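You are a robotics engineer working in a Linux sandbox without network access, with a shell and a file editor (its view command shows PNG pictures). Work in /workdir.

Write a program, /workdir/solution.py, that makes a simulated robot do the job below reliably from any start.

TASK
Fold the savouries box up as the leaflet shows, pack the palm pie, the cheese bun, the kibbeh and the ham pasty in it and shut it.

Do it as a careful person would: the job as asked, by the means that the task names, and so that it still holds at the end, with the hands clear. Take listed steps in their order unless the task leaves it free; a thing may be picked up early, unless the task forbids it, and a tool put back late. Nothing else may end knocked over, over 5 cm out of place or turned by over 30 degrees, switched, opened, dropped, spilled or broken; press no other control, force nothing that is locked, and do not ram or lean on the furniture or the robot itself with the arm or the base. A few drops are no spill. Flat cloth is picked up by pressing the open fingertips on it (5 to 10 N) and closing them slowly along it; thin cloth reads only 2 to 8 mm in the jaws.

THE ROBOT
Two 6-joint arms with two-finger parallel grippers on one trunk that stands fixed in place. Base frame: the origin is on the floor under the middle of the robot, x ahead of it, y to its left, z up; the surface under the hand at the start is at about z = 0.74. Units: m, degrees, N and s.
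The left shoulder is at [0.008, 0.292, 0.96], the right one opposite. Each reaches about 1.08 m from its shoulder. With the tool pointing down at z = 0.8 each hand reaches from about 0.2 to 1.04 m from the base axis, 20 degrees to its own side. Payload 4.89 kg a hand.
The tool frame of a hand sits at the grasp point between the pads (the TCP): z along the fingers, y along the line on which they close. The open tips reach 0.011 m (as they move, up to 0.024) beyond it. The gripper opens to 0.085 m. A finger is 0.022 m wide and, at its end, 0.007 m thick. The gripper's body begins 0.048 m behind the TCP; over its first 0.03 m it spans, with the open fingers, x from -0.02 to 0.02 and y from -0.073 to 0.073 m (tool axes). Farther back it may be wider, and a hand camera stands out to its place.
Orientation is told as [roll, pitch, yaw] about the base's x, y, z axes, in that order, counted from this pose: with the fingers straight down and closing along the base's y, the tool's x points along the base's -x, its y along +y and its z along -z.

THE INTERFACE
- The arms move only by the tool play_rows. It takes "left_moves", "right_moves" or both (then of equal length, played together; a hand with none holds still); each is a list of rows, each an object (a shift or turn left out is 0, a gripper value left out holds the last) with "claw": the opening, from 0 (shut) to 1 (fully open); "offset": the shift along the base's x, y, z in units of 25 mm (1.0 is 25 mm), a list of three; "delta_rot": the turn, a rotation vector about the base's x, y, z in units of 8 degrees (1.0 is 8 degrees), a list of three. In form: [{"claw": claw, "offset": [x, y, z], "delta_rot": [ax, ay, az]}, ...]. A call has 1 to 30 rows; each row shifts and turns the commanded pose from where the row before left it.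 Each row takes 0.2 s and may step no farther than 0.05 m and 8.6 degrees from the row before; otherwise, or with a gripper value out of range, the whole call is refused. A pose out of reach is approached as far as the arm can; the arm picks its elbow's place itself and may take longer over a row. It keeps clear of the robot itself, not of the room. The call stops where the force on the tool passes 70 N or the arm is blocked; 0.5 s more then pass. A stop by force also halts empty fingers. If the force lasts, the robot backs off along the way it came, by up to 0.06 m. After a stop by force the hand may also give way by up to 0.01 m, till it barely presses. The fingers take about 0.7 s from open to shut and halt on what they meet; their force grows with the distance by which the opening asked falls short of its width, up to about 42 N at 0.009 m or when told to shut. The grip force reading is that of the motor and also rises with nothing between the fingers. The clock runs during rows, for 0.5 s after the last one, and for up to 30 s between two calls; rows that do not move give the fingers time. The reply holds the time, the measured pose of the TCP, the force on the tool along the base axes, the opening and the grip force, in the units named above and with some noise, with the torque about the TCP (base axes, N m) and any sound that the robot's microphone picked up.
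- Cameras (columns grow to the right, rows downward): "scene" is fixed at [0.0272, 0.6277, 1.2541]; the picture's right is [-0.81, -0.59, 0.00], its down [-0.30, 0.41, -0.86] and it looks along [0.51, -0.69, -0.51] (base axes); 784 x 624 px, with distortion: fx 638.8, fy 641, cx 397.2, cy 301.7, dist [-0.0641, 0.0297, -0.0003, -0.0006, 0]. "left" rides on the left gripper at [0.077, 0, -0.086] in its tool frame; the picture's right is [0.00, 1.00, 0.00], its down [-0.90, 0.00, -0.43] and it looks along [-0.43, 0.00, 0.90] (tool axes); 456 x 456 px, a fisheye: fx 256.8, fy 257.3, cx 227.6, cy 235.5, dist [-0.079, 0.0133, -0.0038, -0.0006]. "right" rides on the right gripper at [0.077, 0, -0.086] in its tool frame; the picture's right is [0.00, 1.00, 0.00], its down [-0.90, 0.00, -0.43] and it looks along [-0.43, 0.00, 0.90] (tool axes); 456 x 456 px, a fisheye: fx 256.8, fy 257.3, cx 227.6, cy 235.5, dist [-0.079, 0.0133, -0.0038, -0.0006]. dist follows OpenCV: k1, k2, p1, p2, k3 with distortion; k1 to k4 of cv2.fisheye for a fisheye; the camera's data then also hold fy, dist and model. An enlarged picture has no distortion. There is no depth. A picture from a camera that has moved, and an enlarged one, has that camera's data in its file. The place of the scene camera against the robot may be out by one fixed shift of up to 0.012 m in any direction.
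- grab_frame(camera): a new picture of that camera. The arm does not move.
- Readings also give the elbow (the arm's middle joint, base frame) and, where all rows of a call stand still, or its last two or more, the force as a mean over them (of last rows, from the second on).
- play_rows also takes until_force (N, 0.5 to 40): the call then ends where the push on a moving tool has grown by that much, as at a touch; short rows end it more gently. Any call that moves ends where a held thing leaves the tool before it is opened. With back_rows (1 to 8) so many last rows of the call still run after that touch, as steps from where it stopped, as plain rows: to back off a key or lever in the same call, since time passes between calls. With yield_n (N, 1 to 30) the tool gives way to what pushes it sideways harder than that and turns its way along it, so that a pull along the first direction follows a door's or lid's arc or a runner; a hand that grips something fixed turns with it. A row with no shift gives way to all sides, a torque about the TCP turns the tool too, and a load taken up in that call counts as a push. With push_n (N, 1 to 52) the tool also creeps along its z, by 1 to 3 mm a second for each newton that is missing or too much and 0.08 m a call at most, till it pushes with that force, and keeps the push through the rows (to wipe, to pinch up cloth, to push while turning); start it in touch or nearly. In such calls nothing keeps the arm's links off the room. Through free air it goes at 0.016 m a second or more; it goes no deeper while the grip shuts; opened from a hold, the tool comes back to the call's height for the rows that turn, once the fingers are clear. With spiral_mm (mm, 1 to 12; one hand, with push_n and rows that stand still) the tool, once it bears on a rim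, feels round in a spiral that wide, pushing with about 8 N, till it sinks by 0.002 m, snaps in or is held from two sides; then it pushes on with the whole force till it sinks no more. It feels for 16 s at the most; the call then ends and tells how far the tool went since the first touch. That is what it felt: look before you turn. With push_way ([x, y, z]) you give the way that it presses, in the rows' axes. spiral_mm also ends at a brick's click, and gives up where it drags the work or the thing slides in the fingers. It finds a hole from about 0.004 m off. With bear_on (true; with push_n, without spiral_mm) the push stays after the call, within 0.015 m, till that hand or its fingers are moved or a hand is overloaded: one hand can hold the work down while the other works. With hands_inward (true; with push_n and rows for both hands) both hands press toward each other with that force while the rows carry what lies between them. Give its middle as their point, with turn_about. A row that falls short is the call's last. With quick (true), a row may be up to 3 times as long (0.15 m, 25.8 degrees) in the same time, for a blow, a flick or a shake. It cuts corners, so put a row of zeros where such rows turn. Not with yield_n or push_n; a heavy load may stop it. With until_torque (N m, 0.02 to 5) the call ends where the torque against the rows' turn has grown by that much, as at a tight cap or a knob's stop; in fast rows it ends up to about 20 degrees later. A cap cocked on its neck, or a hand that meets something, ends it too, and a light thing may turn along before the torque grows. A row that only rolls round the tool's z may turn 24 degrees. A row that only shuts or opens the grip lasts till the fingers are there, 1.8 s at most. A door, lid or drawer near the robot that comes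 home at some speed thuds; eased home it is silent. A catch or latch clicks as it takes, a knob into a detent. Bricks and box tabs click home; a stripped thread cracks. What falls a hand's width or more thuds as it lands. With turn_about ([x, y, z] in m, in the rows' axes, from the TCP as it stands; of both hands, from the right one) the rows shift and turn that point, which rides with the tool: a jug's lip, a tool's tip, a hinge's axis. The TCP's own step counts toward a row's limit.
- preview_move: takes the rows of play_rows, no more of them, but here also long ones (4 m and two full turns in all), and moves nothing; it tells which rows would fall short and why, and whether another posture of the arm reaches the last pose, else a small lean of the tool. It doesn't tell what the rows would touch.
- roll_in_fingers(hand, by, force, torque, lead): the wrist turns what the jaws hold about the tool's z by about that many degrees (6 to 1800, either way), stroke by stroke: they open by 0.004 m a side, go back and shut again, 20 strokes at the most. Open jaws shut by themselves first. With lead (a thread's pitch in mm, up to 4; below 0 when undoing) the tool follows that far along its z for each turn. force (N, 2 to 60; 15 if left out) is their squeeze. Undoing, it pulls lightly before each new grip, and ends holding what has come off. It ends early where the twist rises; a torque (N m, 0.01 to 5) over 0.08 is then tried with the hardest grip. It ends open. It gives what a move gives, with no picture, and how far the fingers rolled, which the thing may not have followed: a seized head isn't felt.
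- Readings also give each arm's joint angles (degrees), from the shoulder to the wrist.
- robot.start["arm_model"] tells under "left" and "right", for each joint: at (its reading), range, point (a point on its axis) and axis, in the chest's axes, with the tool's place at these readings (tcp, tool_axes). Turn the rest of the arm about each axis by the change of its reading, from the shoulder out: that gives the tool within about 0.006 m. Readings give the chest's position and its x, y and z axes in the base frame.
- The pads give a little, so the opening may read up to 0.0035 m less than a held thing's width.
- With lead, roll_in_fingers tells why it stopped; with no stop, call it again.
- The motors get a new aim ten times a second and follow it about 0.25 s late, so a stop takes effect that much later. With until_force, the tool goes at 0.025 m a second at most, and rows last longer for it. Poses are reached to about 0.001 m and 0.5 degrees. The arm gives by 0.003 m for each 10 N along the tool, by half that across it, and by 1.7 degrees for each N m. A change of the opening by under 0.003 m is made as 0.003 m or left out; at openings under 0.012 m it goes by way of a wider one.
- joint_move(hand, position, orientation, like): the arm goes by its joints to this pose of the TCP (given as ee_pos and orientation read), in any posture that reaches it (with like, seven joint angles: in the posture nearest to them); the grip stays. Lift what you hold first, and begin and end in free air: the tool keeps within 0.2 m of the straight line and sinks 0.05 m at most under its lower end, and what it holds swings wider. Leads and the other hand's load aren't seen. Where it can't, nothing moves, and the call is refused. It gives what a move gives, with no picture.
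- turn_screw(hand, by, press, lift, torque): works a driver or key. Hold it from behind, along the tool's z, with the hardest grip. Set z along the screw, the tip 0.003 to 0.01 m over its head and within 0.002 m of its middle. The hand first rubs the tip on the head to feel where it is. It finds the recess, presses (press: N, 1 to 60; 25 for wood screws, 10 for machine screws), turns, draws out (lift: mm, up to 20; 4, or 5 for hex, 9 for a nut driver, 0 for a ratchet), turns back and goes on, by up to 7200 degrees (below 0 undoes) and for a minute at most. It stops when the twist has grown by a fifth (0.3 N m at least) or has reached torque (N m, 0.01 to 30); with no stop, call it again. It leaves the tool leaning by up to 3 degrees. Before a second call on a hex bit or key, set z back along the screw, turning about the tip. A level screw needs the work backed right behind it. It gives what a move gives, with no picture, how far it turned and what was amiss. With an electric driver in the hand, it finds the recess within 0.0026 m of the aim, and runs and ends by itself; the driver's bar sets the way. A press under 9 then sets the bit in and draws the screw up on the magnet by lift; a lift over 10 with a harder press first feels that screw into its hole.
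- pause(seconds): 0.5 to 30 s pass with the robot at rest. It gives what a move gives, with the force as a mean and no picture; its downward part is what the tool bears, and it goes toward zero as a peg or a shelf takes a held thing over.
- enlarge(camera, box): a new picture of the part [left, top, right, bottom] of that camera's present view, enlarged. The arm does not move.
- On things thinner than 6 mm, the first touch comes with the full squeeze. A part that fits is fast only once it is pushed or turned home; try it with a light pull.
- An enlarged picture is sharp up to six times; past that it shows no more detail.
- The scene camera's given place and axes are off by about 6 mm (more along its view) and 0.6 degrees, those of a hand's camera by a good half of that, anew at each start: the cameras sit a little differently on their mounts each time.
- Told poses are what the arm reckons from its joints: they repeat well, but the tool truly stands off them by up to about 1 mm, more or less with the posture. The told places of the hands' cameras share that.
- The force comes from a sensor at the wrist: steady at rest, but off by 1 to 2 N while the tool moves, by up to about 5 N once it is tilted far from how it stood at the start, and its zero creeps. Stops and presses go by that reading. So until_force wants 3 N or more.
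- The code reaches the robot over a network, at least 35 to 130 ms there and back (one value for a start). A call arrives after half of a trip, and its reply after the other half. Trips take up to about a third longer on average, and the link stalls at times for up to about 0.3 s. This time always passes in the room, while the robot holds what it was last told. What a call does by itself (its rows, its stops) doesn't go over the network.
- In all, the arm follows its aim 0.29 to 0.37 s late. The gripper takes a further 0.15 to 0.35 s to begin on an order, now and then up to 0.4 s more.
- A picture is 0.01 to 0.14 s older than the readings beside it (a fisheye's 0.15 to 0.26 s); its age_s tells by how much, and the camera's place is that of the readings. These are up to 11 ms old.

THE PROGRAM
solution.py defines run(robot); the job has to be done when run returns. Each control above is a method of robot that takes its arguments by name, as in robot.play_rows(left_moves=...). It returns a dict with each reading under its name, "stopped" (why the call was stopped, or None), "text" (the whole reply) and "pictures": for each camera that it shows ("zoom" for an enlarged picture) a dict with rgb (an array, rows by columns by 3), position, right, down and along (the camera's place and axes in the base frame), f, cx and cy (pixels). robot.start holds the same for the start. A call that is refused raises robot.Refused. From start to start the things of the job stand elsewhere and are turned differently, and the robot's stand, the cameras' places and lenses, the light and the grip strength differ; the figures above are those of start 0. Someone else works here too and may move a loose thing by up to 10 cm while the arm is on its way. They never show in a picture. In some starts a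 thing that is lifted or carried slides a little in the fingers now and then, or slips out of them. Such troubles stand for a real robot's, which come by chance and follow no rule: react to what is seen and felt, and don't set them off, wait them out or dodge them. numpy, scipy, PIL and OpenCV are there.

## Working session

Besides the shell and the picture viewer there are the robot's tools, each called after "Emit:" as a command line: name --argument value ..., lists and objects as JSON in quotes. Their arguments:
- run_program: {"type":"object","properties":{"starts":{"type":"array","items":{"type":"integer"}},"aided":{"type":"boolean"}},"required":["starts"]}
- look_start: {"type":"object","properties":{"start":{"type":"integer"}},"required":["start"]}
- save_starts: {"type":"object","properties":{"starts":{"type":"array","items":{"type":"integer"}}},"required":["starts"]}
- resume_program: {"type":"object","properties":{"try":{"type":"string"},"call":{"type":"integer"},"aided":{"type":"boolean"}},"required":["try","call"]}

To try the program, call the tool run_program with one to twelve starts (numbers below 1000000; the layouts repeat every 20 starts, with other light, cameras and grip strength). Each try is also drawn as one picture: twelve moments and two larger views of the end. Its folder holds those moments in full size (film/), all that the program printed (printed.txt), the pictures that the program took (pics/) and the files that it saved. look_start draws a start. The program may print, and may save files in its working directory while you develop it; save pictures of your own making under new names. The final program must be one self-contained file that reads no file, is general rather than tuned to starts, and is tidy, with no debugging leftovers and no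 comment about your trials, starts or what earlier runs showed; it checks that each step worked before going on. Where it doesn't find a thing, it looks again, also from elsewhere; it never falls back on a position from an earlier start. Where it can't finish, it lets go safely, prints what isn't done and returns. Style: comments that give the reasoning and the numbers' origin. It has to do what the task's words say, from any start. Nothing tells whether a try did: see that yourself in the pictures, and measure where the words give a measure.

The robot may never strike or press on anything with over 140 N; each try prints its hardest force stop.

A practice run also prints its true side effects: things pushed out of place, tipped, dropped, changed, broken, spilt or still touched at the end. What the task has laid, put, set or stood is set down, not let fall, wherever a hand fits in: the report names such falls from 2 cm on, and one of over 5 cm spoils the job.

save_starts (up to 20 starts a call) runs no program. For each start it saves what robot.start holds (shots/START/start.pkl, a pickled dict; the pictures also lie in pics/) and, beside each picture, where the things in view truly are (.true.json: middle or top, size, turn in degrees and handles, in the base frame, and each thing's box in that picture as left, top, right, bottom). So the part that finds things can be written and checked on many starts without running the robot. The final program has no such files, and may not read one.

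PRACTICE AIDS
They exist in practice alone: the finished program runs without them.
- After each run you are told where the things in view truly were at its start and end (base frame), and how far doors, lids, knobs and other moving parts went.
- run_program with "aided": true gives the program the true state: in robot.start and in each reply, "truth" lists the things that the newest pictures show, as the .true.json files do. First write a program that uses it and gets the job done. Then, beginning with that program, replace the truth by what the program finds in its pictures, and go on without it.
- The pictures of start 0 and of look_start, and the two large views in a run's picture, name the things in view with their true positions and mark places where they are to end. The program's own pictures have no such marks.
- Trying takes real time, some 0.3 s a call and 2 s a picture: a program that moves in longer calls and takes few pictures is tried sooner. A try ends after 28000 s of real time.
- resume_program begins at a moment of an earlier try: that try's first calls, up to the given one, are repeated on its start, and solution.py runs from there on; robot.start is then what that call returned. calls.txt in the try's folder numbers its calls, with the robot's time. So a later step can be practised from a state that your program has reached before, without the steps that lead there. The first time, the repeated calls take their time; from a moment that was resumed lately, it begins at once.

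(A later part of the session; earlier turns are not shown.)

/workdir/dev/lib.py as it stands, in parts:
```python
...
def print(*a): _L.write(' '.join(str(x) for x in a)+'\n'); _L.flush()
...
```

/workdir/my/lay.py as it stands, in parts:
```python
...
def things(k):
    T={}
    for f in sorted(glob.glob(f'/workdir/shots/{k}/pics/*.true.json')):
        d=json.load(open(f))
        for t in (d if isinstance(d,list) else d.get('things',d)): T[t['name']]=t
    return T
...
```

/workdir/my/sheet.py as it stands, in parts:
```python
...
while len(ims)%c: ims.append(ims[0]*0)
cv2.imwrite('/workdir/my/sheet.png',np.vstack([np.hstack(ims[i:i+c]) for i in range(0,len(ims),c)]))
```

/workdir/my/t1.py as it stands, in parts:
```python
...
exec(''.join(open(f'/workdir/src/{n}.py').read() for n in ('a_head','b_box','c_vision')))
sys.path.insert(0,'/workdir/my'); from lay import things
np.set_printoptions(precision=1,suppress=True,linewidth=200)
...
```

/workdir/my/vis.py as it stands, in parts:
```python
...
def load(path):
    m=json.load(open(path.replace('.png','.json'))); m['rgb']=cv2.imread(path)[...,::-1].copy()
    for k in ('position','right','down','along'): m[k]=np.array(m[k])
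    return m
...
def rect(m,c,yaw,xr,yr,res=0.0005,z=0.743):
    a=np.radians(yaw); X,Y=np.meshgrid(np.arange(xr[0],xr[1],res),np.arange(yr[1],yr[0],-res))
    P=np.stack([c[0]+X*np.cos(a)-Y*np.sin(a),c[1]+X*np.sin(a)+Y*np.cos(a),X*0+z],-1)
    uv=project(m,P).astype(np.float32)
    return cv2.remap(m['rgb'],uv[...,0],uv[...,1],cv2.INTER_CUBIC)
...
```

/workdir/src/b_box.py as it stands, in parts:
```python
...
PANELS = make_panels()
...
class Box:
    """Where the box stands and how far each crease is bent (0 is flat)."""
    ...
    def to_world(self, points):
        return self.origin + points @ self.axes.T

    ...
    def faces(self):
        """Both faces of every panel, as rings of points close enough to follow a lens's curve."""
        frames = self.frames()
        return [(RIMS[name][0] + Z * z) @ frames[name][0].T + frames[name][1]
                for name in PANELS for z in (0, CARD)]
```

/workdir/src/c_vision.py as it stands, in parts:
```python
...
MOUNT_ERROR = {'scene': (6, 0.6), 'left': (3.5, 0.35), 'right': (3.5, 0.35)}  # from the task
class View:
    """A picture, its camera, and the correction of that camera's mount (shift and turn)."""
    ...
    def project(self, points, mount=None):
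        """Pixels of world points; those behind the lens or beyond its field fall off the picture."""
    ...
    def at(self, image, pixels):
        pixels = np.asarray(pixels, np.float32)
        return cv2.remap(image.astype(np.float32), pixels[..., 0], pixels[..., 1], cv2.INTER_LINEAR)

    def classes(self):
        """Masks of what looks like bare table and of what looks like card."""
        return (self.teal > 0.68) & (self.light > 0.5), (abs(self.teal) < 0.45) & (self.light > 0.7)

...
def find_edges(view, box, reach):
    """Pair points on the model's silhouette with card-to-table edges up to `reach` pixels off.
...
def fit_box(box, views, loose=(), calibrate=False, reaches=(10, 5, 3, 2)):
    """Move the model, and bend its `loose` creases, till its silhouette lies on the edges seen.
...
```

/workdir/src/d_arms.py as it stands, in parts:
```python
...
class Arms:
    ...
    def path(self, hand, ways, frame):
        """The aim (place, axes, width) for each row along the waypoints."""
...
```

Emit:
run_program --starts '[13,11,18,7,19,4]' --aided true

```text
start 13: the program ran to its end; ended at 11 s after 10 calls; force stops 0; side effects: none; picture: runs/043_start13/film.png
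truly, at the start (base frame, m): savouries box middle [0.572, 0.192, 0.741], turned -9.0 degrees; palm pie middle [0.542, -0.215, 0.758], turned -3.0 degrees; savouries box inside top [0.572, 0.193, 0.743], turned -9.0 degrees; cheese bun middle [0.625, -0.219, 0.758], turned -3.0 degrees; kibbeh middle [0.546, -0.131, 0.758], turned 77.0 degrees; ham pasty middle [0.629, -0.135, 0.755], turned 97.0 degrees; savouries box front wall middle [0.555, 0.085, 0.741], turned to -0.0 degrees (shut 90.0, open 0.0); savouries box wall top middle [0.55, 0.055, 0.741], turned to -0.0 degrees (shut 90.0, open 0.0); savouries box left side middle [0.465, 0.209, 0.741], turned to -0.0 degrees (shut 90.0, open 0.0); savouries box left front ear middle [0.448, 0.102, 0.741], turned to -0.0 degrees (shut 90.0, open 0.0); savouries box inner wall middle [0.546, 0.026, 0.741], turned to -0.0 degrees (shut 90.0, open 0.0); savouries box right side middle [0.679, 0.174, 0.741], turned to -0.0 degrees (shut 90.0, open 0.0); savouries box right front ear middle [0.662, 0.068, 0.741], turned to -0.0 degrees (shut 90.0, open 0.0); savouries box back wall middle [0.589, 0.298, 0.741], turned to -0.0 degrees (shut 90.0, open 0.0); savouries box left back ear middle [0.482, 0.315, 0.741], turned to 0.0 degrees (shut 90.0, open 0.0); small baking tray middle [0.586, -0.175, 0.744], turned -3.0 degrees
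truly, at the end (base frame, m): savouries box middle [0.572, 0.192, 0.741], turned -9.0 degrees; palm pie middle [0.542, -0.215, 0.758], turned -3.0 degrees; savouries box inside top [0.572, 0.193, 0.743], turned -9.0 degrees; cheese bun middle [0.625, -0.219, 0.758], turned -3.0 degrees; kibbeh middle [0.546, -0.131, 0.758], turned 77.0 degrees; ham pasty middle [0.629, -0.135, 0.755], turned 97.0 degrees; savouries box wall top middle [0.55, 0.055, 0.741], turned to -0.0 degrees (shut 90.0, open 0.0); savouries box front wall middle [0.555, 0.085, 0.741], turned to -0.0 degrees (shut 90.0, open 0.0); savouries box inner wall middle [0.546, 0.026, 0.741], turned to -0.0 degrees (shut 90.0, open 0.0); savouries box lid middle [0.605, 0.4, 0.741], turned to 0.0 degrees (shut 90.0, open 0.0); savouries box back wall middle [0.589, 0.298, 0.741], turned to -0.0 degrees (shut 90.0, open 0.0); savouries box left lid wing middle [0.51, 0.419, 0.741], turned to 0.0 degrees (shut 90.0, open 0.0); savouries box left back ear middle [0.482, 0.315, 0.741], turned to 0.0 degrees (shut 90.0, open 0.0); savouries box left front ear middle [0.448, 0.102, 0.741], turned to -0.0 degrees (shut 90.0, open 0.0); savouries box right front ear middle [0.662, 0.068, 0.741], turned to -0.0 degrees (shut 90.0, open 0.0); savouries box right lid wing middle [0.702, 0.388, 0.741], turned to 0.0 degrees (shut 90.0, open 0.0)
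truly, parts that move: savouries box front wall turns from 90 (shut) to 0 (open) degrees: -0 at the start, -0 to -0 on the way, -0 at the end; savouries box wall top turns from 90 (shut) to 0 (open) degrees: -0 at the start, -0 to -0 on the way, -0 at the end; savouries box left side turns from 90 (shut) to 0 (open) degrees: -0 at the start, -0 to -0 on the way, -0 at the end; savouries box left front ear turns from 90 (shut) to 0 (open) degrees: -0 at the start, -0 to -0 on the way, -0 at the end; savouries box inner wall turns from 90 (shut) to 0 (open) degrees: -0 at the start, -0 to -0 on the way, -0 at the end; savouries box right side turns from 90 (shut) to 0 (open) degrees: -0 at the start, -0 to -0 on the way, -0 at the end; savouries box right front ear turns from 90 (shut) to 0 (open) degrees: -0 at the start, -0 to -0 on the way, -0 at the end; savouries box back wall turns from 90 (shut) to 0 (open) degrees: -0 at the start, -0 to -0 on the way, -0 at the end

start 11: the program ran to its end; ended at 12 s after 10 calls; force stops 0; side effects: none; picture: runs/043_start11/film.png
truly, at the start (base frame, m): savouries box middle [0.42, 0.319, 0.741], turned -175.0 degrees; palm pie middle [0.461, -0.141, 0.758], turned -132.0 degrees; savouries box inside top [0.42, 0.317, 0.743], turned -175.0 degrees; cheese bun middle [0.405, -0.203, 0.758], turned -132.0 degrees; kibbeh middle [0.524, -0.197, 0.758], turned -52.0 degrees; ham pasty middle [0.469, -0.259, 0.755], turned -32.0 degrees; savouries box left back ear middle [0.537, 0.222, 0.741], turned to 0.0 degrees (shut 90.0, open 0.0); savouries box left lid wing middle [0.537, 0.114, 0.741], turned to 0.0 degrees (shut 90.0, open 0.0); savouries box back wall middle [0.43, 0.211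, 0.741], turned to -0.0 degrees (shut 90.0, open 0.0); savouries box lid middle [0.44, 0.108, 0.741], turned to 0.0 degrees (shut 90.0, open 0.0); savouries box left side middle [0.527, 0.329, 0.741], turned to -0.0 degrees (shut 90.0, open 0.0); savouries box leaflet middle [0.724, 0.373, 0.873], turned -87.0 degrees; savouries box lid flap middle [0.449, 0.01, 0.741], turned to 0.0 degrees (shut 90.0, open 0.0); savouries box right back ear middle [0.322, 0.201, 0.741], turned to 0.0 degrees (shut 90.0, open 0.0); savouries box right lid wing middle [0.343, 0.096, 0.741], turned to 0.0 degrees (shut 90.0, open 0.0); savouries box right side middle [0.312, 0.308, 0.741], turned to -0.0 degrees (shut 90.0, open 0.0)
truly, at the end (base frame, m): savouries box middle [0.42, 0.319, 0.741], turned -175.0 degrees; palm pie middle [0.461, -0.141, 0.758], turned -132.0 degrees; savouries box inside top [0.42, 0.317, 0.743], turned -175.0 degrees; cheese bun middle [0.405, -0.203, 0.758], turned -132.0 degrees; kibbeh middle [0.524, -0.197, 0.758], turned -52.0 degrees; ham pasty middle [0.469, -0.259, 0.755], turned -32.0 degrees; savouries box lid middle [0.44, 0.108, 0.741], turned to 0.0 degrees (shut 90.0, open 0.0); savouries box right lid wing middle [0.343, 0.096, 0.741], turned to 0.0 degrees (shut 90.0, open 0.0); savouries box lid flap middle [0.449, 0.01, 0.741], turned to 0.0 degrees (shut 90.0, open 0.0); savouries box front wall middle [0.409, 0.426, 0.741], turned to -0.0 degrees (shut 90.0, open 0.0); savouries box wall top middle [0.407, 0.456, 0.741], turned to -0.0 degrees (shut 90.0, open 0.0); savouries box right side middle [0.312, 0.308, 0.741], turned to -0.0 degrees (shut 90.0, open 0.0); savouries box right front ear middle [0.302, 0.415, 0.741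], turned to -0.0 degrees (shut 90.0, open 0.0); savouries box inner wall middle [0.404, 0.485, 0.741], turned to -0.0 degrees (shut 90.0, open 0.0); savouries box left side middle [0.527, 0.329, 0.741], turned to -0.0 degrees (shut 90.0, open 0.0); savouries box left front ear middle [0.517, 0.436, 0.741], turned to -0.0 degrees (shut 90.0, open 0.0)
truly, parts that move: savouries box left back ear turns from 90 (shut) to 0 (open) degrees: 0 at the start, 0 to 0 on the way, 0 at the end; savouries box left lid wing turns from 90 (shut) to 0 (open) degrees: 0 at the start, 0 to 0 on the way, 0 at the end; savouries box back wall turns from 90 (shut) to 0 (open) degrees: -0 at the start, -0 to -0 on the way, -0 at the end; savouries box lid turns from 90 (shut) to 0 (open) degrees: 0 at the start, 0 to 0 on the way, 0 at the end; savouries box left side turns from 90 (shut) to 0 (open) degrees: -0 at the start, -0 to -0 on the way, -0 at the end; savouries box lid flap turns from 90 (shut) to 0 (open) degrees: 0 at the start, 0 to 0 on the way, 0 at the end; savouries box right back ear turns from 90 (shut) to 0 (open) degrees: 0 at the start, 0 to 0 on the way, 0 at the end; savouries box right lid wing turns from 90 (shut) to 0 (open) degrees: 0 at the start, 0 to 0 on the way, 0 at the end

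start 18: the program ran to its end; ended at 10 s after 10 calls; force stops 0; side effects: none; picture: runs/043_start18/film.png
truly, at the start (base frame, m): savouries box middle [0.595, 0.204, 0.741], turned 62.0 degrees; palm pie middle [0.806, -0.083, 0.758], turned -175.0 degrees; savouries box inside top [0.593, 0.205, 0.743], turned 62.0 degrees; cheese bun middle [0.723, -0.09, 0.758], turned -175.0 degrees; kibbeh middle [0.813, -0.166, 0.758], turned -95.0 degrees; ham pasty middle [0.73, -0.174, 0.755], turned -75.0 degrees; savouries box back wall middle [0.5, 0.255, 0.741], turned to -0.0 degrees (shut 90.0, open 0.0); savouries box right side middle [0.646, 0.299, 0.741], turned to -0.0 degrees (shut 90.0, open 0.0); savouries box right back ear middle [0.552, 0.35, 0.741], turned to 0.0 degrees (shut 90.0, open 0.0); savouries box left side middle [0.543, 0.109, 0.741], turned to -0.0 degrees (shut 90.0, open 0.0); savouries box front wall middle [0.69, 0.152, 0.741], turned to -0.0 degrees (shut 90.0, open 0.0); savouries box left back ear middle [0.449, 0.16, 0.741], turned to 0.0 degrees (shut 90.0, open 0.0); savouries box right front ear middle [0.741, 0.248, 0.741], turned to -0.0 degrees (shut 90.0, open 0.0); savouries box wall top middle [0.716, 0.138, 0.741], turned to 0.0 degrees (shut 90.0, open 0.0); savouries box lid middle [0.409, 0.304, 0.741], turned to -0.0 degrees (shut 90.0, open 0.0); savouries box left front ear middle [0.638, 0.058, 0.741], turned to -0.0 degrees (shut 90.0, open 0.0)
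truly, at the end (base frame, m): savouries box middle [0.595, 0.204, 0.741], turned 62.0 degrees; palm pie middle [0.806, -0.083, 0.758], turned -175.0 degrees; savouries box inside top [0.593, 0.205, 0.743], turned 62.0 degrees; cheese bun middle [0.723, -0.09, 0.758], turned -175.0 degrees; kibbeh middle [0.813, -0.166, 0.758], turned -95.0 degrees; ham pasty middle [0.73, -0.174, 0.755], turned -75.0 degrees; savouries box right back ear middle [0.552, 0.35, 0.741], turned to 0.0 degrees (shut 90.0, open 0.0); savouries box right lid wing middle [0.452, 0.392, 0.741], turned to 0.0 degrees (shut 90.0, open 0.0); savouries box left side middle [0.543, 0.109, 0.741], turned to -0.0 degrees (shut 90.0, open 0.0); savouries box back wall middle [0.5, 0.255, 0.741], turned to -0.0 degrees (shut 90.0, open 0.0); savouries box lid middle [0.409, 0.304, 0.741], turned to -0.0 degrees (shut 90.0, open 0.0); savouries box left back ear middle [0.449, 0.16, 0.741], turned to 0.0 degrees (shut 90.0, open 0.0); savouries box left front ear middle [0.638, 0.058, 0.741], turned to -0.0 degrees (shut 90.0, open 0.0); savouries box right side middle [0.646, 0.299, 0.741], turned to -0.0 degrees (shut 90.0, open 0.0); savouries box lid flap middle [0.322, 0.351, 0.741], turned to -0.0 degrees (shut 90.0, open 0.0); savouries box left lid wing middle [0.36, 0.22, 0.741], turned to 0.0 degrees (shut 90.0, open 0.0)
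truly, parts that move: savouries box back wall turns from 90 (shut) to 0 (open) degrees: -0 at the start, -0 to -0 on the way, -0 at the end; savouries box right side turns from 90 (shut) to 0 (open) degrees: -0 at the start, -0 to -0 on the way, -0 at the end; savouries box right back ear turns from 90 (shut) to 0 (open) degrees: 0 at the start, 0 to 0 on the way, 0 at the end; savouries box left side turns from 90 (shut) to 0 (open) degrees: -0 at the start, -0 to -0 on the way, -0 at the end; savouries box front wall turns from 90 (shut) to 0 (open) degrees: -0 at the start, -0 to -0 on the way, -0 at the end; savouries box left back ear turns from 90 (shut) to 0 (open) degrees: 0 at the start, 0 to 0 on the way, 0 at the end; savouries box right front ear turns from 90 (shut) to 0 (open) degrees: -0 at the start, -0 to -0 on the way, -0 at the end; savouries box wall top turns from 90 (shut) to 0 (open) degrees: 0 at the start, 0 to 0 on the way, 0 at the end

start 7: the program ran to its end; ended at 12 s after 10 calls; force stops 0; side effects: none; picture: runs/043_start7/film.png
truly, at the start (base frame, m): savouries box middle [0.481, 0.281, 0.741], turned -48.0 degrees; palm pie middle [0.556, -0.104, 0.758], turned 170.0 degrees; savouries box inside top [0.482, 0.282, 0.743], turned -48.0 degrees; cheese bun middle [0.473, -0.089, 0.758], turned 170.0 degrees; kibbeh middle [0.541, -0.187, 0.758], turned -110.0 degrees; ham pasty middle [0.459, -0.172, 0.755], turned -90.0 degrees; savouries box right back ear middle [0.633, 0.273, 0.741], turned to 0.0 degrees (shut 90.0, open 0.0); savouries box right side middle [0.553, 0.201, 0.741], turned to -0.0 degrees (shut 90.0, open 0.0); savouries box leaflet middle [0.881, 0.151, 0.873], turned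 -99.0 degrees; savouries box right lid wing middle [0.705, 0.352, 0.741], turned to 0.0 degrees (shut 90.0, open 0.0); savouries box back wall middle [0.561, 0.353, 0.741], turned to -0.0 degrees (shut 90.0, open 0.0); savouries box lid middle [0.638, 0.422, 0.741], turned to 0.0 degrees (shut 90.0, open 0.0); savouries box right front ear middle [0.473, 0.129, 0.741], turned to -0.0 degrees (shut 90.0, open 0.0); small baking tray middle [0.507, -0.138, 0.744], turned 170.0 degrees; savouries box front wall middle [0.4, 0.209, 0.741], turned to -0.0 degrees (shut 90.0, open 0.0); savouries box left back ear middle [0.488, 0.433, 0.741], turned to 0.0 degrees (shut 90.0, open 0.0)
truly, at the end (base frame, m): savouries box middle [0.481, 0.281, 0.741], turned -48.0 degrees; palm pie middle [0.556, -0.104, 0.758], turned 170.0 degrees; savouries box inside top [0.482, 0.282, 0.743], turned -48.0 degrees; cheese bun middle [0.473, -0.089, 0.758], turned 170.0 degrees; kibbeh middle [0.541, -0.187, 0.758], turned -110.0 degrees; ham pasty middle [0.459, -0.172, 0.755], turned -90.0 degrees; savouries box left back ear middle [0.488, 0.433, 0.741], turned to 0.0 degrees (shut 90.0, open 0.0); savouries box right front ear middle [0.473, 0.129, 0.741], turned to -0.0 degrees (shut 90.0, open 0.0); savouries box right side middle [0.553, 0.201, 0.741], turned to -0.0 degrees (shut 90.0, open 0.0); savouries box left side middle [0.408, 0.361, 0.741], turned to -0.0 degrees (shut 90.0, open 0.0); savouries box back wall middle [0.561, 0.353, 0.741], turned to -0.0 degrees (shut 90.0, open 0.0); savouries box left lid wing middle [0.575, 0.497, 0.741], turned to 0.0 degrees (shut 90.0, open 0.0); savouries box front wall middle [0.4, 0.209, 0.741], turned to -0.0 degrees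 (shut 90.0, open 0.0); savouries box wall top middle [0.378, 0.189, 0.741], turned to -0.0 degrees (shut 90.0, open 0.0); savouries box inner wall middle [0.356, 0.169, 0.741], turned to 0.0 degrees (shut 90.0, open 0.0); savouries box lid middle [0.638, 0.422, 0.741], turned to 0.0 degrees (shut 90.0, open 0.0)
truly, parts that move: savouries box right back ear turns from 90 (shut) to 0 (open) degrees: 0 at the start, 0 to 0 on the way, 0 at the end; savouries box right side turns from 90 (shut) to 0 (open) degrees: -0 at the start, -0 to -0 on the way, -0 at the end; savouries box right lid wing turns from 90 (shut) to 0 (open) degrees: 0 at the start, 0 to 0 on the way, 0 at the end; savouries box back wall turns from 90 (shut) to 0 (open) degrees: -0 at the start, -0 to -0 on the way, -0 at the end; savouries box lid turns from 90 (shut) to 0 (open) degrees: 0 at the start, 0 to 0 on the way, 0 at the end; savouries box right front ear turns from 90 (shut) to 0 (open) degrees: -0 at the start, -0 to -0 on the way, -0 at the end; savouries box front wall turns from 90 (shut) to 0 (open) degrees: -0 at the start, -0 to -0 on the way, -0 at the end; savouries box left back ear turns from 90 (shut) to 0 (open) degrees: 0 at the start, 0 to 0 on the way, 0 at the end

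start 19: the program ran to its end; ended at 11 s after 10 calls; force stops 0; side effects: none; picture: runs/043_start19/film.png
truly, at the start (base frame, m): savouries box middle [0.381, 0.236, 0.741], turned 19.0 degrees; palm pie middle [0.403, -0.239, 0.758], turned 11.0 degrees; savouries box inside top [0.38, 0.237, 0.743], turned 19.0 degrees; cheese bun middle [0.485, -0.223, 0.758], turned 11.0 degrees; kibbeh middle [0.387, -0.157, 0.758], turned 91.0 degrees; ham pasty middle [0.469, -0.141, 0.755], turned 111.0 degrees; savouries box right front ear middle [0.518, 0.17, 0.741], turned to -0.0 degrees (shut 90.0, open 0.0); savouries box wall top middle [0.426, 0.105, 0.741], turned to -0.0 degrees (shut 90.0, open 0.0); savouries box inner wall middle [0.436, 0.077, 0.741], turned to -0.0 degrees (shut 90.0, open 0.0); savouries box front wall middle [0.416, 0.133, 0.741], turned to -0.0 degrees (shut 90.0, open 0.0); savouries box right side middle [0.483, 0.271, 0.741], turned to -0.0 degrees (shut 90.0, open 0.0); savouries box leaflet middle [0.704, 0.374, 0.873], turned -74.0 degrees; savouries box left front ear middle [0.314, 0.098, 0.741], turned to -0.0 degrees (shut 90.0, open 0.0); savouries box right back ear middle [0.447, 0.373, 0.741], turned to 0.0 degrees (shut 90.0, open 0.0); savouries box left side middle [0.279, 0.2, 0.741], turned to -0.0 degrees (shut 90.0, open 0.0); small baking tray middle [0.436, -0.19, 0.744], turned 11.0 degrees
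truly, at the end (base frame, m): savouries box middle [0.381, 0.236, 0.741], turned 19.0 degrees; palm pie middle [0.403, -0.239, 0.758], turned 11.0 degrees; savouries box inside top [0.38, 0.237, 0.743], turned 19.0 degrees; cheese bun middle [0.485, -0.223, 0.758], turned 11.0 degrees; kibbeh middle [0.387, -0.157, 0.758], turned 91.0 degrees; ham pasty middle [0.469, -0.141, 0.755], turned 111.0 degrees; savouries box front wall middle [0.416, 0.133, 0.741], turned to -0.0 degrees (shut 90.0, open 0.0); savouries box wall top middle [0.426, 0.105, 0.741], turned to -0.0 degrees (shut 90.0, open 0.0); savouries box inner wall middle [0.436, 0.077, 0.741], turned to -0.0 degrees (shut 90.0, open 0.0); savouries box right lid wing middle [0.402, 0.47, 0.741], turned to 0.0 degrees (shut 90.0, open 0.0); savouries box right back ear middle [0.447, 0.373, 0.741], turned to 0.0 degrees (shut 90.0, open 0.0); savouries box left front ear middle [0.314, 0.098, 0.741], turned to -0.0 degrees (shut 90.0, open 0.0); savouries box lid middle [0.311, 0.435, 0.741], turned to 0.0 degrees (shut 90.0, open 0.0); savouries box back wall middle [0.345, 0.338, 0.741], turned to -0.0 degrees (shut 90.0, open 0.0); savouries box right front ear middle [0.518, 0.17, 0.741], turned to -0.0 degrees (shut 90.0, open 0.0); savouries box left side middle [0.279, 0.2, 0.741], turned to -0.0 degrees (shut 90.0, open 0.0)
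truly, parts that move: savouries box right front ear turns from 90 (shut) to 0 (open) degrees: -0 at the start, -0 to -0 on the way, -0 at the end; savouries box wall top turns from 90 (shut) to 0 (open) degrees: -0 at the start, -0 to -0 on the way, -0 at the end; savouries box inner wall turns from 90 (shut) to 0 (open) degrees: -0 at the start, -0 to -0 on the way, -0 at the end; savouries box front wall turns from 90 (shut) to 0 (open) degrees: -0 at the start, -0 to -0 on the way, -0 at the end; savouries box right side turns from 90 (shut) to 0 (open) degrees: -0 at the start, -0 to -0 on the way, -0 at the end; savouries box left front ear turns from 90 (shut) to 0 (open) degrees: -0 at the start, -0 to -0 on the way, -0 at the end; savouries box right back ear turns from 90 (shut) to 0 (open) degrees: 0 at the start, 0 to 0 on the way, 0 at the end; savouries box left side turns from 90 (shut) to 0 (open) degrees: -0 at the start, -0 to -0 on the way, -0 at the end

start 4: the program ran to its end; ended at 10 s after 10 calls; force stops 0; side effects: none; picture: runs/043_start4/film.png
truly, at the start (base frame, m): savouries box middle [0.436, 0.199, 0.741], turned 41.0 degrees; palm pie middle [0.561, -0.249, 0.758], turned 88.0 degrees; savouries box inside top [0.434, 0.2, 0.743], turned 41.0 degrees; cheese bun middle [0.565, -0.165, 0.758], turned 88.0 degrees; kibbeh middle [0.477, -0.245, 0.758], turned 168.0 degrees; ham pasty middle [0.48, -0.162, 0.755], turned -172.0 degrees; savouries box front wall middle [0.507, 0.117, 0.741], turned to -0.0 degrees (shut 90.0, open 0.0); savouries box wall top middle [0.526, 0.094, 0.741], turned to -0.0 degrees (shut 90.0, open 0.0); savouries box right front ear middle [0.588, 0.189, 0.741],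 turned to -0.0 degrees (shut 90.0, open 0.0); savouries box inner wall middle [0.546, 0.072, 0.741], turned to -0.0 degrees (shut 90.0, open 0.0); savouries box right side middle [0.517, 0.27, 0.741], turned to -0.0 degrees (shut 90.0, open 0.0); savouries box leaflet middle [0.766, 0.234, 0.873], turned -73.0 degrees; savouries box left front ear middle [0.425, 0.047, 0.741], turned to -0.0 degrees (shut 90.0, open 0.0); savouries box left side middle [0.354, 0.127, 0.741], turned to -0.0 degrees (shut 90.0, open 0.0); small baking tray middle [0.52, -0.205, 0.744], turned 88.0 degrees; savouries box back wall middle [0.364, 0.28, 0.741], turned to -0.0 degrees (shut 90.0, open 0.0)
truly, at the end (base frame, m): savouries box middle [0.436, 0.199, 0.741], turned 41.0 degrees; palm pie middle [0.561, -0.249, 0.758], turned 88.0 degrees; savouries box inside top [0.434, 0.2, 0.743], turned 41.0 degrees; cheese bun middle [0.565, -0.165, 0.758], turned 88.0 degrees; kibbeh middle [0.477, -0.245, 0.758], turned 168.0 degrees; ham pasty middle [0.48, -0.162, 0.755], turned -172.0 degrees; savouries box left front ear middle [0.425, 0.047, 0.741], turned to -0.0 degrees (shut 90.0, open 0.0); savouries box right back ear middle [0.446, 0.351, 0.741], turned to 0.0 degrees (shut 90.0, open 0.0); savouries box back wall middle [0.364, 0.28, 0.741], turned to -0.0 degrees (shut 90.0, open 0.0); savouries box right lid wing middle [0.368, 0.424, 0.741], turned to 0.0 degrees (shut 90.0, open 0.0); savouries box left side middle [0.354, 0.127, 0.741], turned to -0.0 degrees (shut 90.0, open 0.0); savouries box lid middle [0.297, 0.358, 0.741], turned to -0.0 degrees (shut 90.0, open 0.0); savouries box front wall middle [0.507, 0.117, 0.741], turned to -0.0 degrees (shut 90.0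, open 0.0); savouries box wall top middle [0.526, 0.094, 0.741], turned to -0.0 degrees (shut 90.0, open 0.0); savouries box right side middle [0.517, 0.27, 0.741], turned to -0.0 degrees (shut 90.0, open 0.0); savouries box inner wall middle [0.546, 0.072, 0.741], turned to -0.0 degrees (shut 90.0, open 0.0)
truly, parts that move: savouries box front wall turns from 90 (shut) to 0 (open) degrees: -0 at the start, -0 to -0 on the way, -0 at the end; savouries box wall top turns from 90 (shut) to 0 (open) degrees: -0 at the start, -0 to -0 on the way, -0 at the end; savouries box right front ear turns from 90 (shut) to 0 (open) degrees: -0 at the start, -0 to -0 on the way, -0 at the end; savouries box inner wall turns from 90 (shut) to 0 (open) degrees: -0 at the start, -0 to -0 on the way, -0 at the end; savouries box right side turns from 90 (shut) to 0 (open) degrees: -0 at the start, -0 to -0 on the way, -0 at the end; savouries box left front ear turns from 90 (shut) to 0 (open) degrees: -0 at the start, -0 to -0 on the way, -0 at the end; savouries box left side turns from 90 (shut) to 0 (open) degrees: -0 at the start, -0 to -0 on the way, -0 at the end; savouries box back wall turns from 90 (shut) to 0 (open) degrees: -0 at the start, -0 to -0 on the way, -0 at the end
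```

```bash
cd /workdir; for d in runs/043*; do echo $d; cat $d/log.txt; done
```

```text
runs/043_start11
fit Box(x=np.float64(418.6996093437), y=np.float64(319.16625363036366), yaw=np.float64(-174.57040658338613), bend={}) {'scene': array([-7.8, -2.7, -0.6, -0.1,  0.1,  0.6]), 'left': array([-1.5,  2.4,  2.2, -0. , -0.2, -0.1]), 'right': array([ 2.5,  3. ,  4.8,  0.1, -0.1, -0.5])}
true 419.74 318.72 -174.6 err [ 1.  -0.5] 0.03
runs/043_start13
fit Box(x=np.float64(572.2000357563746), y=np.float64(191.24219658653504), yaw=np.float64(-8.984328146387861), bend={}) {'scene': array([ 7.1,  8.6, -9.5,  0.3,  0.6,  0.3]), 'left': array([  2.2,   0.8, -15.9,   0.3,  -0.2,  -0.1]), 'right': array([ 0.7,  0.3, -2.1,  0.1, -0.1, -0.2])}
true 572.05 191.39 -9.07 err [ 0.2 -0.1] 0.08
runs/043_start18
fit Box(x=np.float64(593.4552876516178), y=np.float64(203.94430189310395), yaw=np.float64(61.59250168388912), bend={}) {'scene': array([ 2. ,  3.2,  1.5, -0. ,  0.2,  0. ]), 'left': array([ 2.9, -0.1,  0.7,  0. ,  0.1,  0. ]), 'right': array([ 0.5,  2.5, -1.6, -0.1,  0.1,  0. ])}
true 594.89 204.02 61.62 err [-0.7  1.2] -0.03
runs/043_start19
fit Box(x=np.float64(379.6475727662083), y=np.float64(236.8862732671738), yaw=np.float64(19.291333067584585), bend={}) {'scene': array([ 0.1, -4.5,  2.4, -0.4,  0. ,  0.6]), 'left': array([-2.1,  4.6, -5.2,  0. , -0.2,  0.3]), 'right': array([-1. ,  2.8, -5. , -0.1,  0.1,  0.5])}
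true 380.82 235.72 19.21 err [-0.7  1.5] 0.08
runs/043_start4
fit Box(x=np.float64(434.7985663523427), y=np.float64(197.7864121338608), yaw=np.float64(41.39183592590743), bend={}) {'scene': array([-3.6, -0.1,  0.2,  0.5,  0.3, -0.5]), 'left': array([-0.6,  4.4,  2.9, -0. , -0. , -0.2]), 'right': array([ 1.4, -0.3, -3.4,  0.1,  0.1, -0.3])}
true 435.55 198.48 41.02 err [-1. -0.] 0.37
runs/043_start7
fit Box(x=np.float64(481.01617272972396), y=np.float64(281.6857023077844), yaw=np.float64(-48.07116110002322), bend={}) {'scene': array([-7.4,  0.3, -6.6,  0.2, -0.6,  0.3]), 'left': array([-0.8,  2.8, -0.1,  0.1,  0. , -0.2]), 'right': array([-0.9,  0. ,  6.3, -0.3,  0. , -0. ])}
true 480.69 280.94 -47.92 err [-0.3  0.7] -0.15
```

```bash
cd /workdir && cat > my/env.py <<'E'
import sys,pickle,time,glob,json,os
exec(''.join(open(f).read() for f in sorted(glob.glob('/workdir/src/[a-y]_*.py')) if 'tmp' not in f))
sys.path.insert(0,'/workdir/my'); from lay import things
np.set_printoptions(precision=1,suppress=True,linewidth=200)
def loadpic(f):
    m=json.load(open(f.replace('.png','.json'))); m['rgb']=cv2.imread(f)[...,::-1].copy(); return m
def loadviews(d,mounts=None,sel=slice(None)):
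    mounts=mounts if mounts is not None else {c:np.zeros(6) for c in MOUNT_ERROR}
    return [View(f.split('_')[-1][:-4],loadpic(f),mounts[f.split('_')[-1][:-4]]) for f in sorted(glob.glob(d+'/pics/*.png'))[sel]]
def overlay(v,box,k=1.5,reach=3):
    im=cv2.resize(np.uint8(v.rgb[...,::-1]),None,fx=k,fy=k,interpolation=cv2.INTER_CUBIC)
    for r in box.faces()[1::2]: cv2.polylines(im,[np.int32((v.project(r)+.5)*k*8-4)],True,(255,120,0),1,cv2.LINE_AA,3)
    for p in find_edges(v,box,reach)[2]: cv2.circle(im,tuple(np.int32((p+.5)*k*8-4).tolist()),8,(0,0,255),-1,cv2.LINE_AA,3)
    return im
def sheet(ims,c,f='/workdir/my/sheet.png'):
    H=min(i.shape[0] for i in ims); ims=[cv2.resize(i,(H,H),interpolation=cv2.INTER_AREA) if i.shape[:2]!=ims[0].shape[:2] and ims[0].shape[0]==ims[0].shape[1] else i for i in ims]
    while len(ims)%c: ims.append(ims[0]*0)
    cv2.imwrite(f,np.vstack([np.hstack(ims[i:i+c]) for i in range(0,len(ims),c)]))
E
cat > my/t2.py <<'E'
exec(open('/workdir/my/env.py').read())
print(sorted(os.listdir('runs/043_start13/pics'))[::2])
acc=[];W=[]
for d in sorted(glob.glob('runs/043*')):
    V=[v for v in loadviews(d)]
    b=things(int(d.split('start')[1]))['savouries box']
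    f=fit_box(Box(b['centre'][0]*1000,b['centre'][1]*1000,b['yaw']),V,calibrate=True,reaches=(12,8,4,2,2))
    xs,ys=np.meshgrid(np.arange(-150,150,0.5),np.arange(345,-210,-0.5)); P=f.box.to_world(np.stack([xs,ys,xs*0+1.5],-1))
    for v in V:
        if v.camera=='scene': continue
        px=v.project(P); t=v.at(v.tint,px); l=v.at(v.light,px); dist=np.linalg.norm(P-v.place,axis=-1); c=(v.place[2]-740)/dist
        w=(l>0.6)*(v.at(v.teal,px)>-0.5)*c**8/dist**2; acc.append(np.stack([t/np.median(v.tint[v.classes()[0]]),l],-1)*w[...,None]); W.append(w)
    if '13' in d[-2:]: sheet([overlay(v,f.box,1.3) for v in V if v.camera!='scene'][-6:],3)
A=sum(acc)/(sum(W)[...,None]+1e-20); np.save('my/avg.npy',A)
im=cv2.cvtColor(np.uint8(np.clip((A[...,1]-0.9)*300,0,255)),cv2.COLOR_GRAY2BGR); im=cv2.resize(im,None,fx=1.6,fy=1.6)
for n,p in PANELS.items(): cv2.polylines(im,[np.int32(np.stack([p.outline[:,0]+150,345-p.outline[:,1]],1)*3.2*8)],True,(0,0,255),1,cv2.LINE_AA,3)
cv2.imwrite('my/rect.png',cv2.rotate(im,cv2.ROTATE_90_CLOCKWISE))
E
python3 my/t2.py
```

```text
['000_left.json', '000_right.json', '000_scene.json', '002_left.json', '003_right.json', '006_left.json', '007_right.json', '009_left.json', '010_right.json', '011_scene.json']
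```

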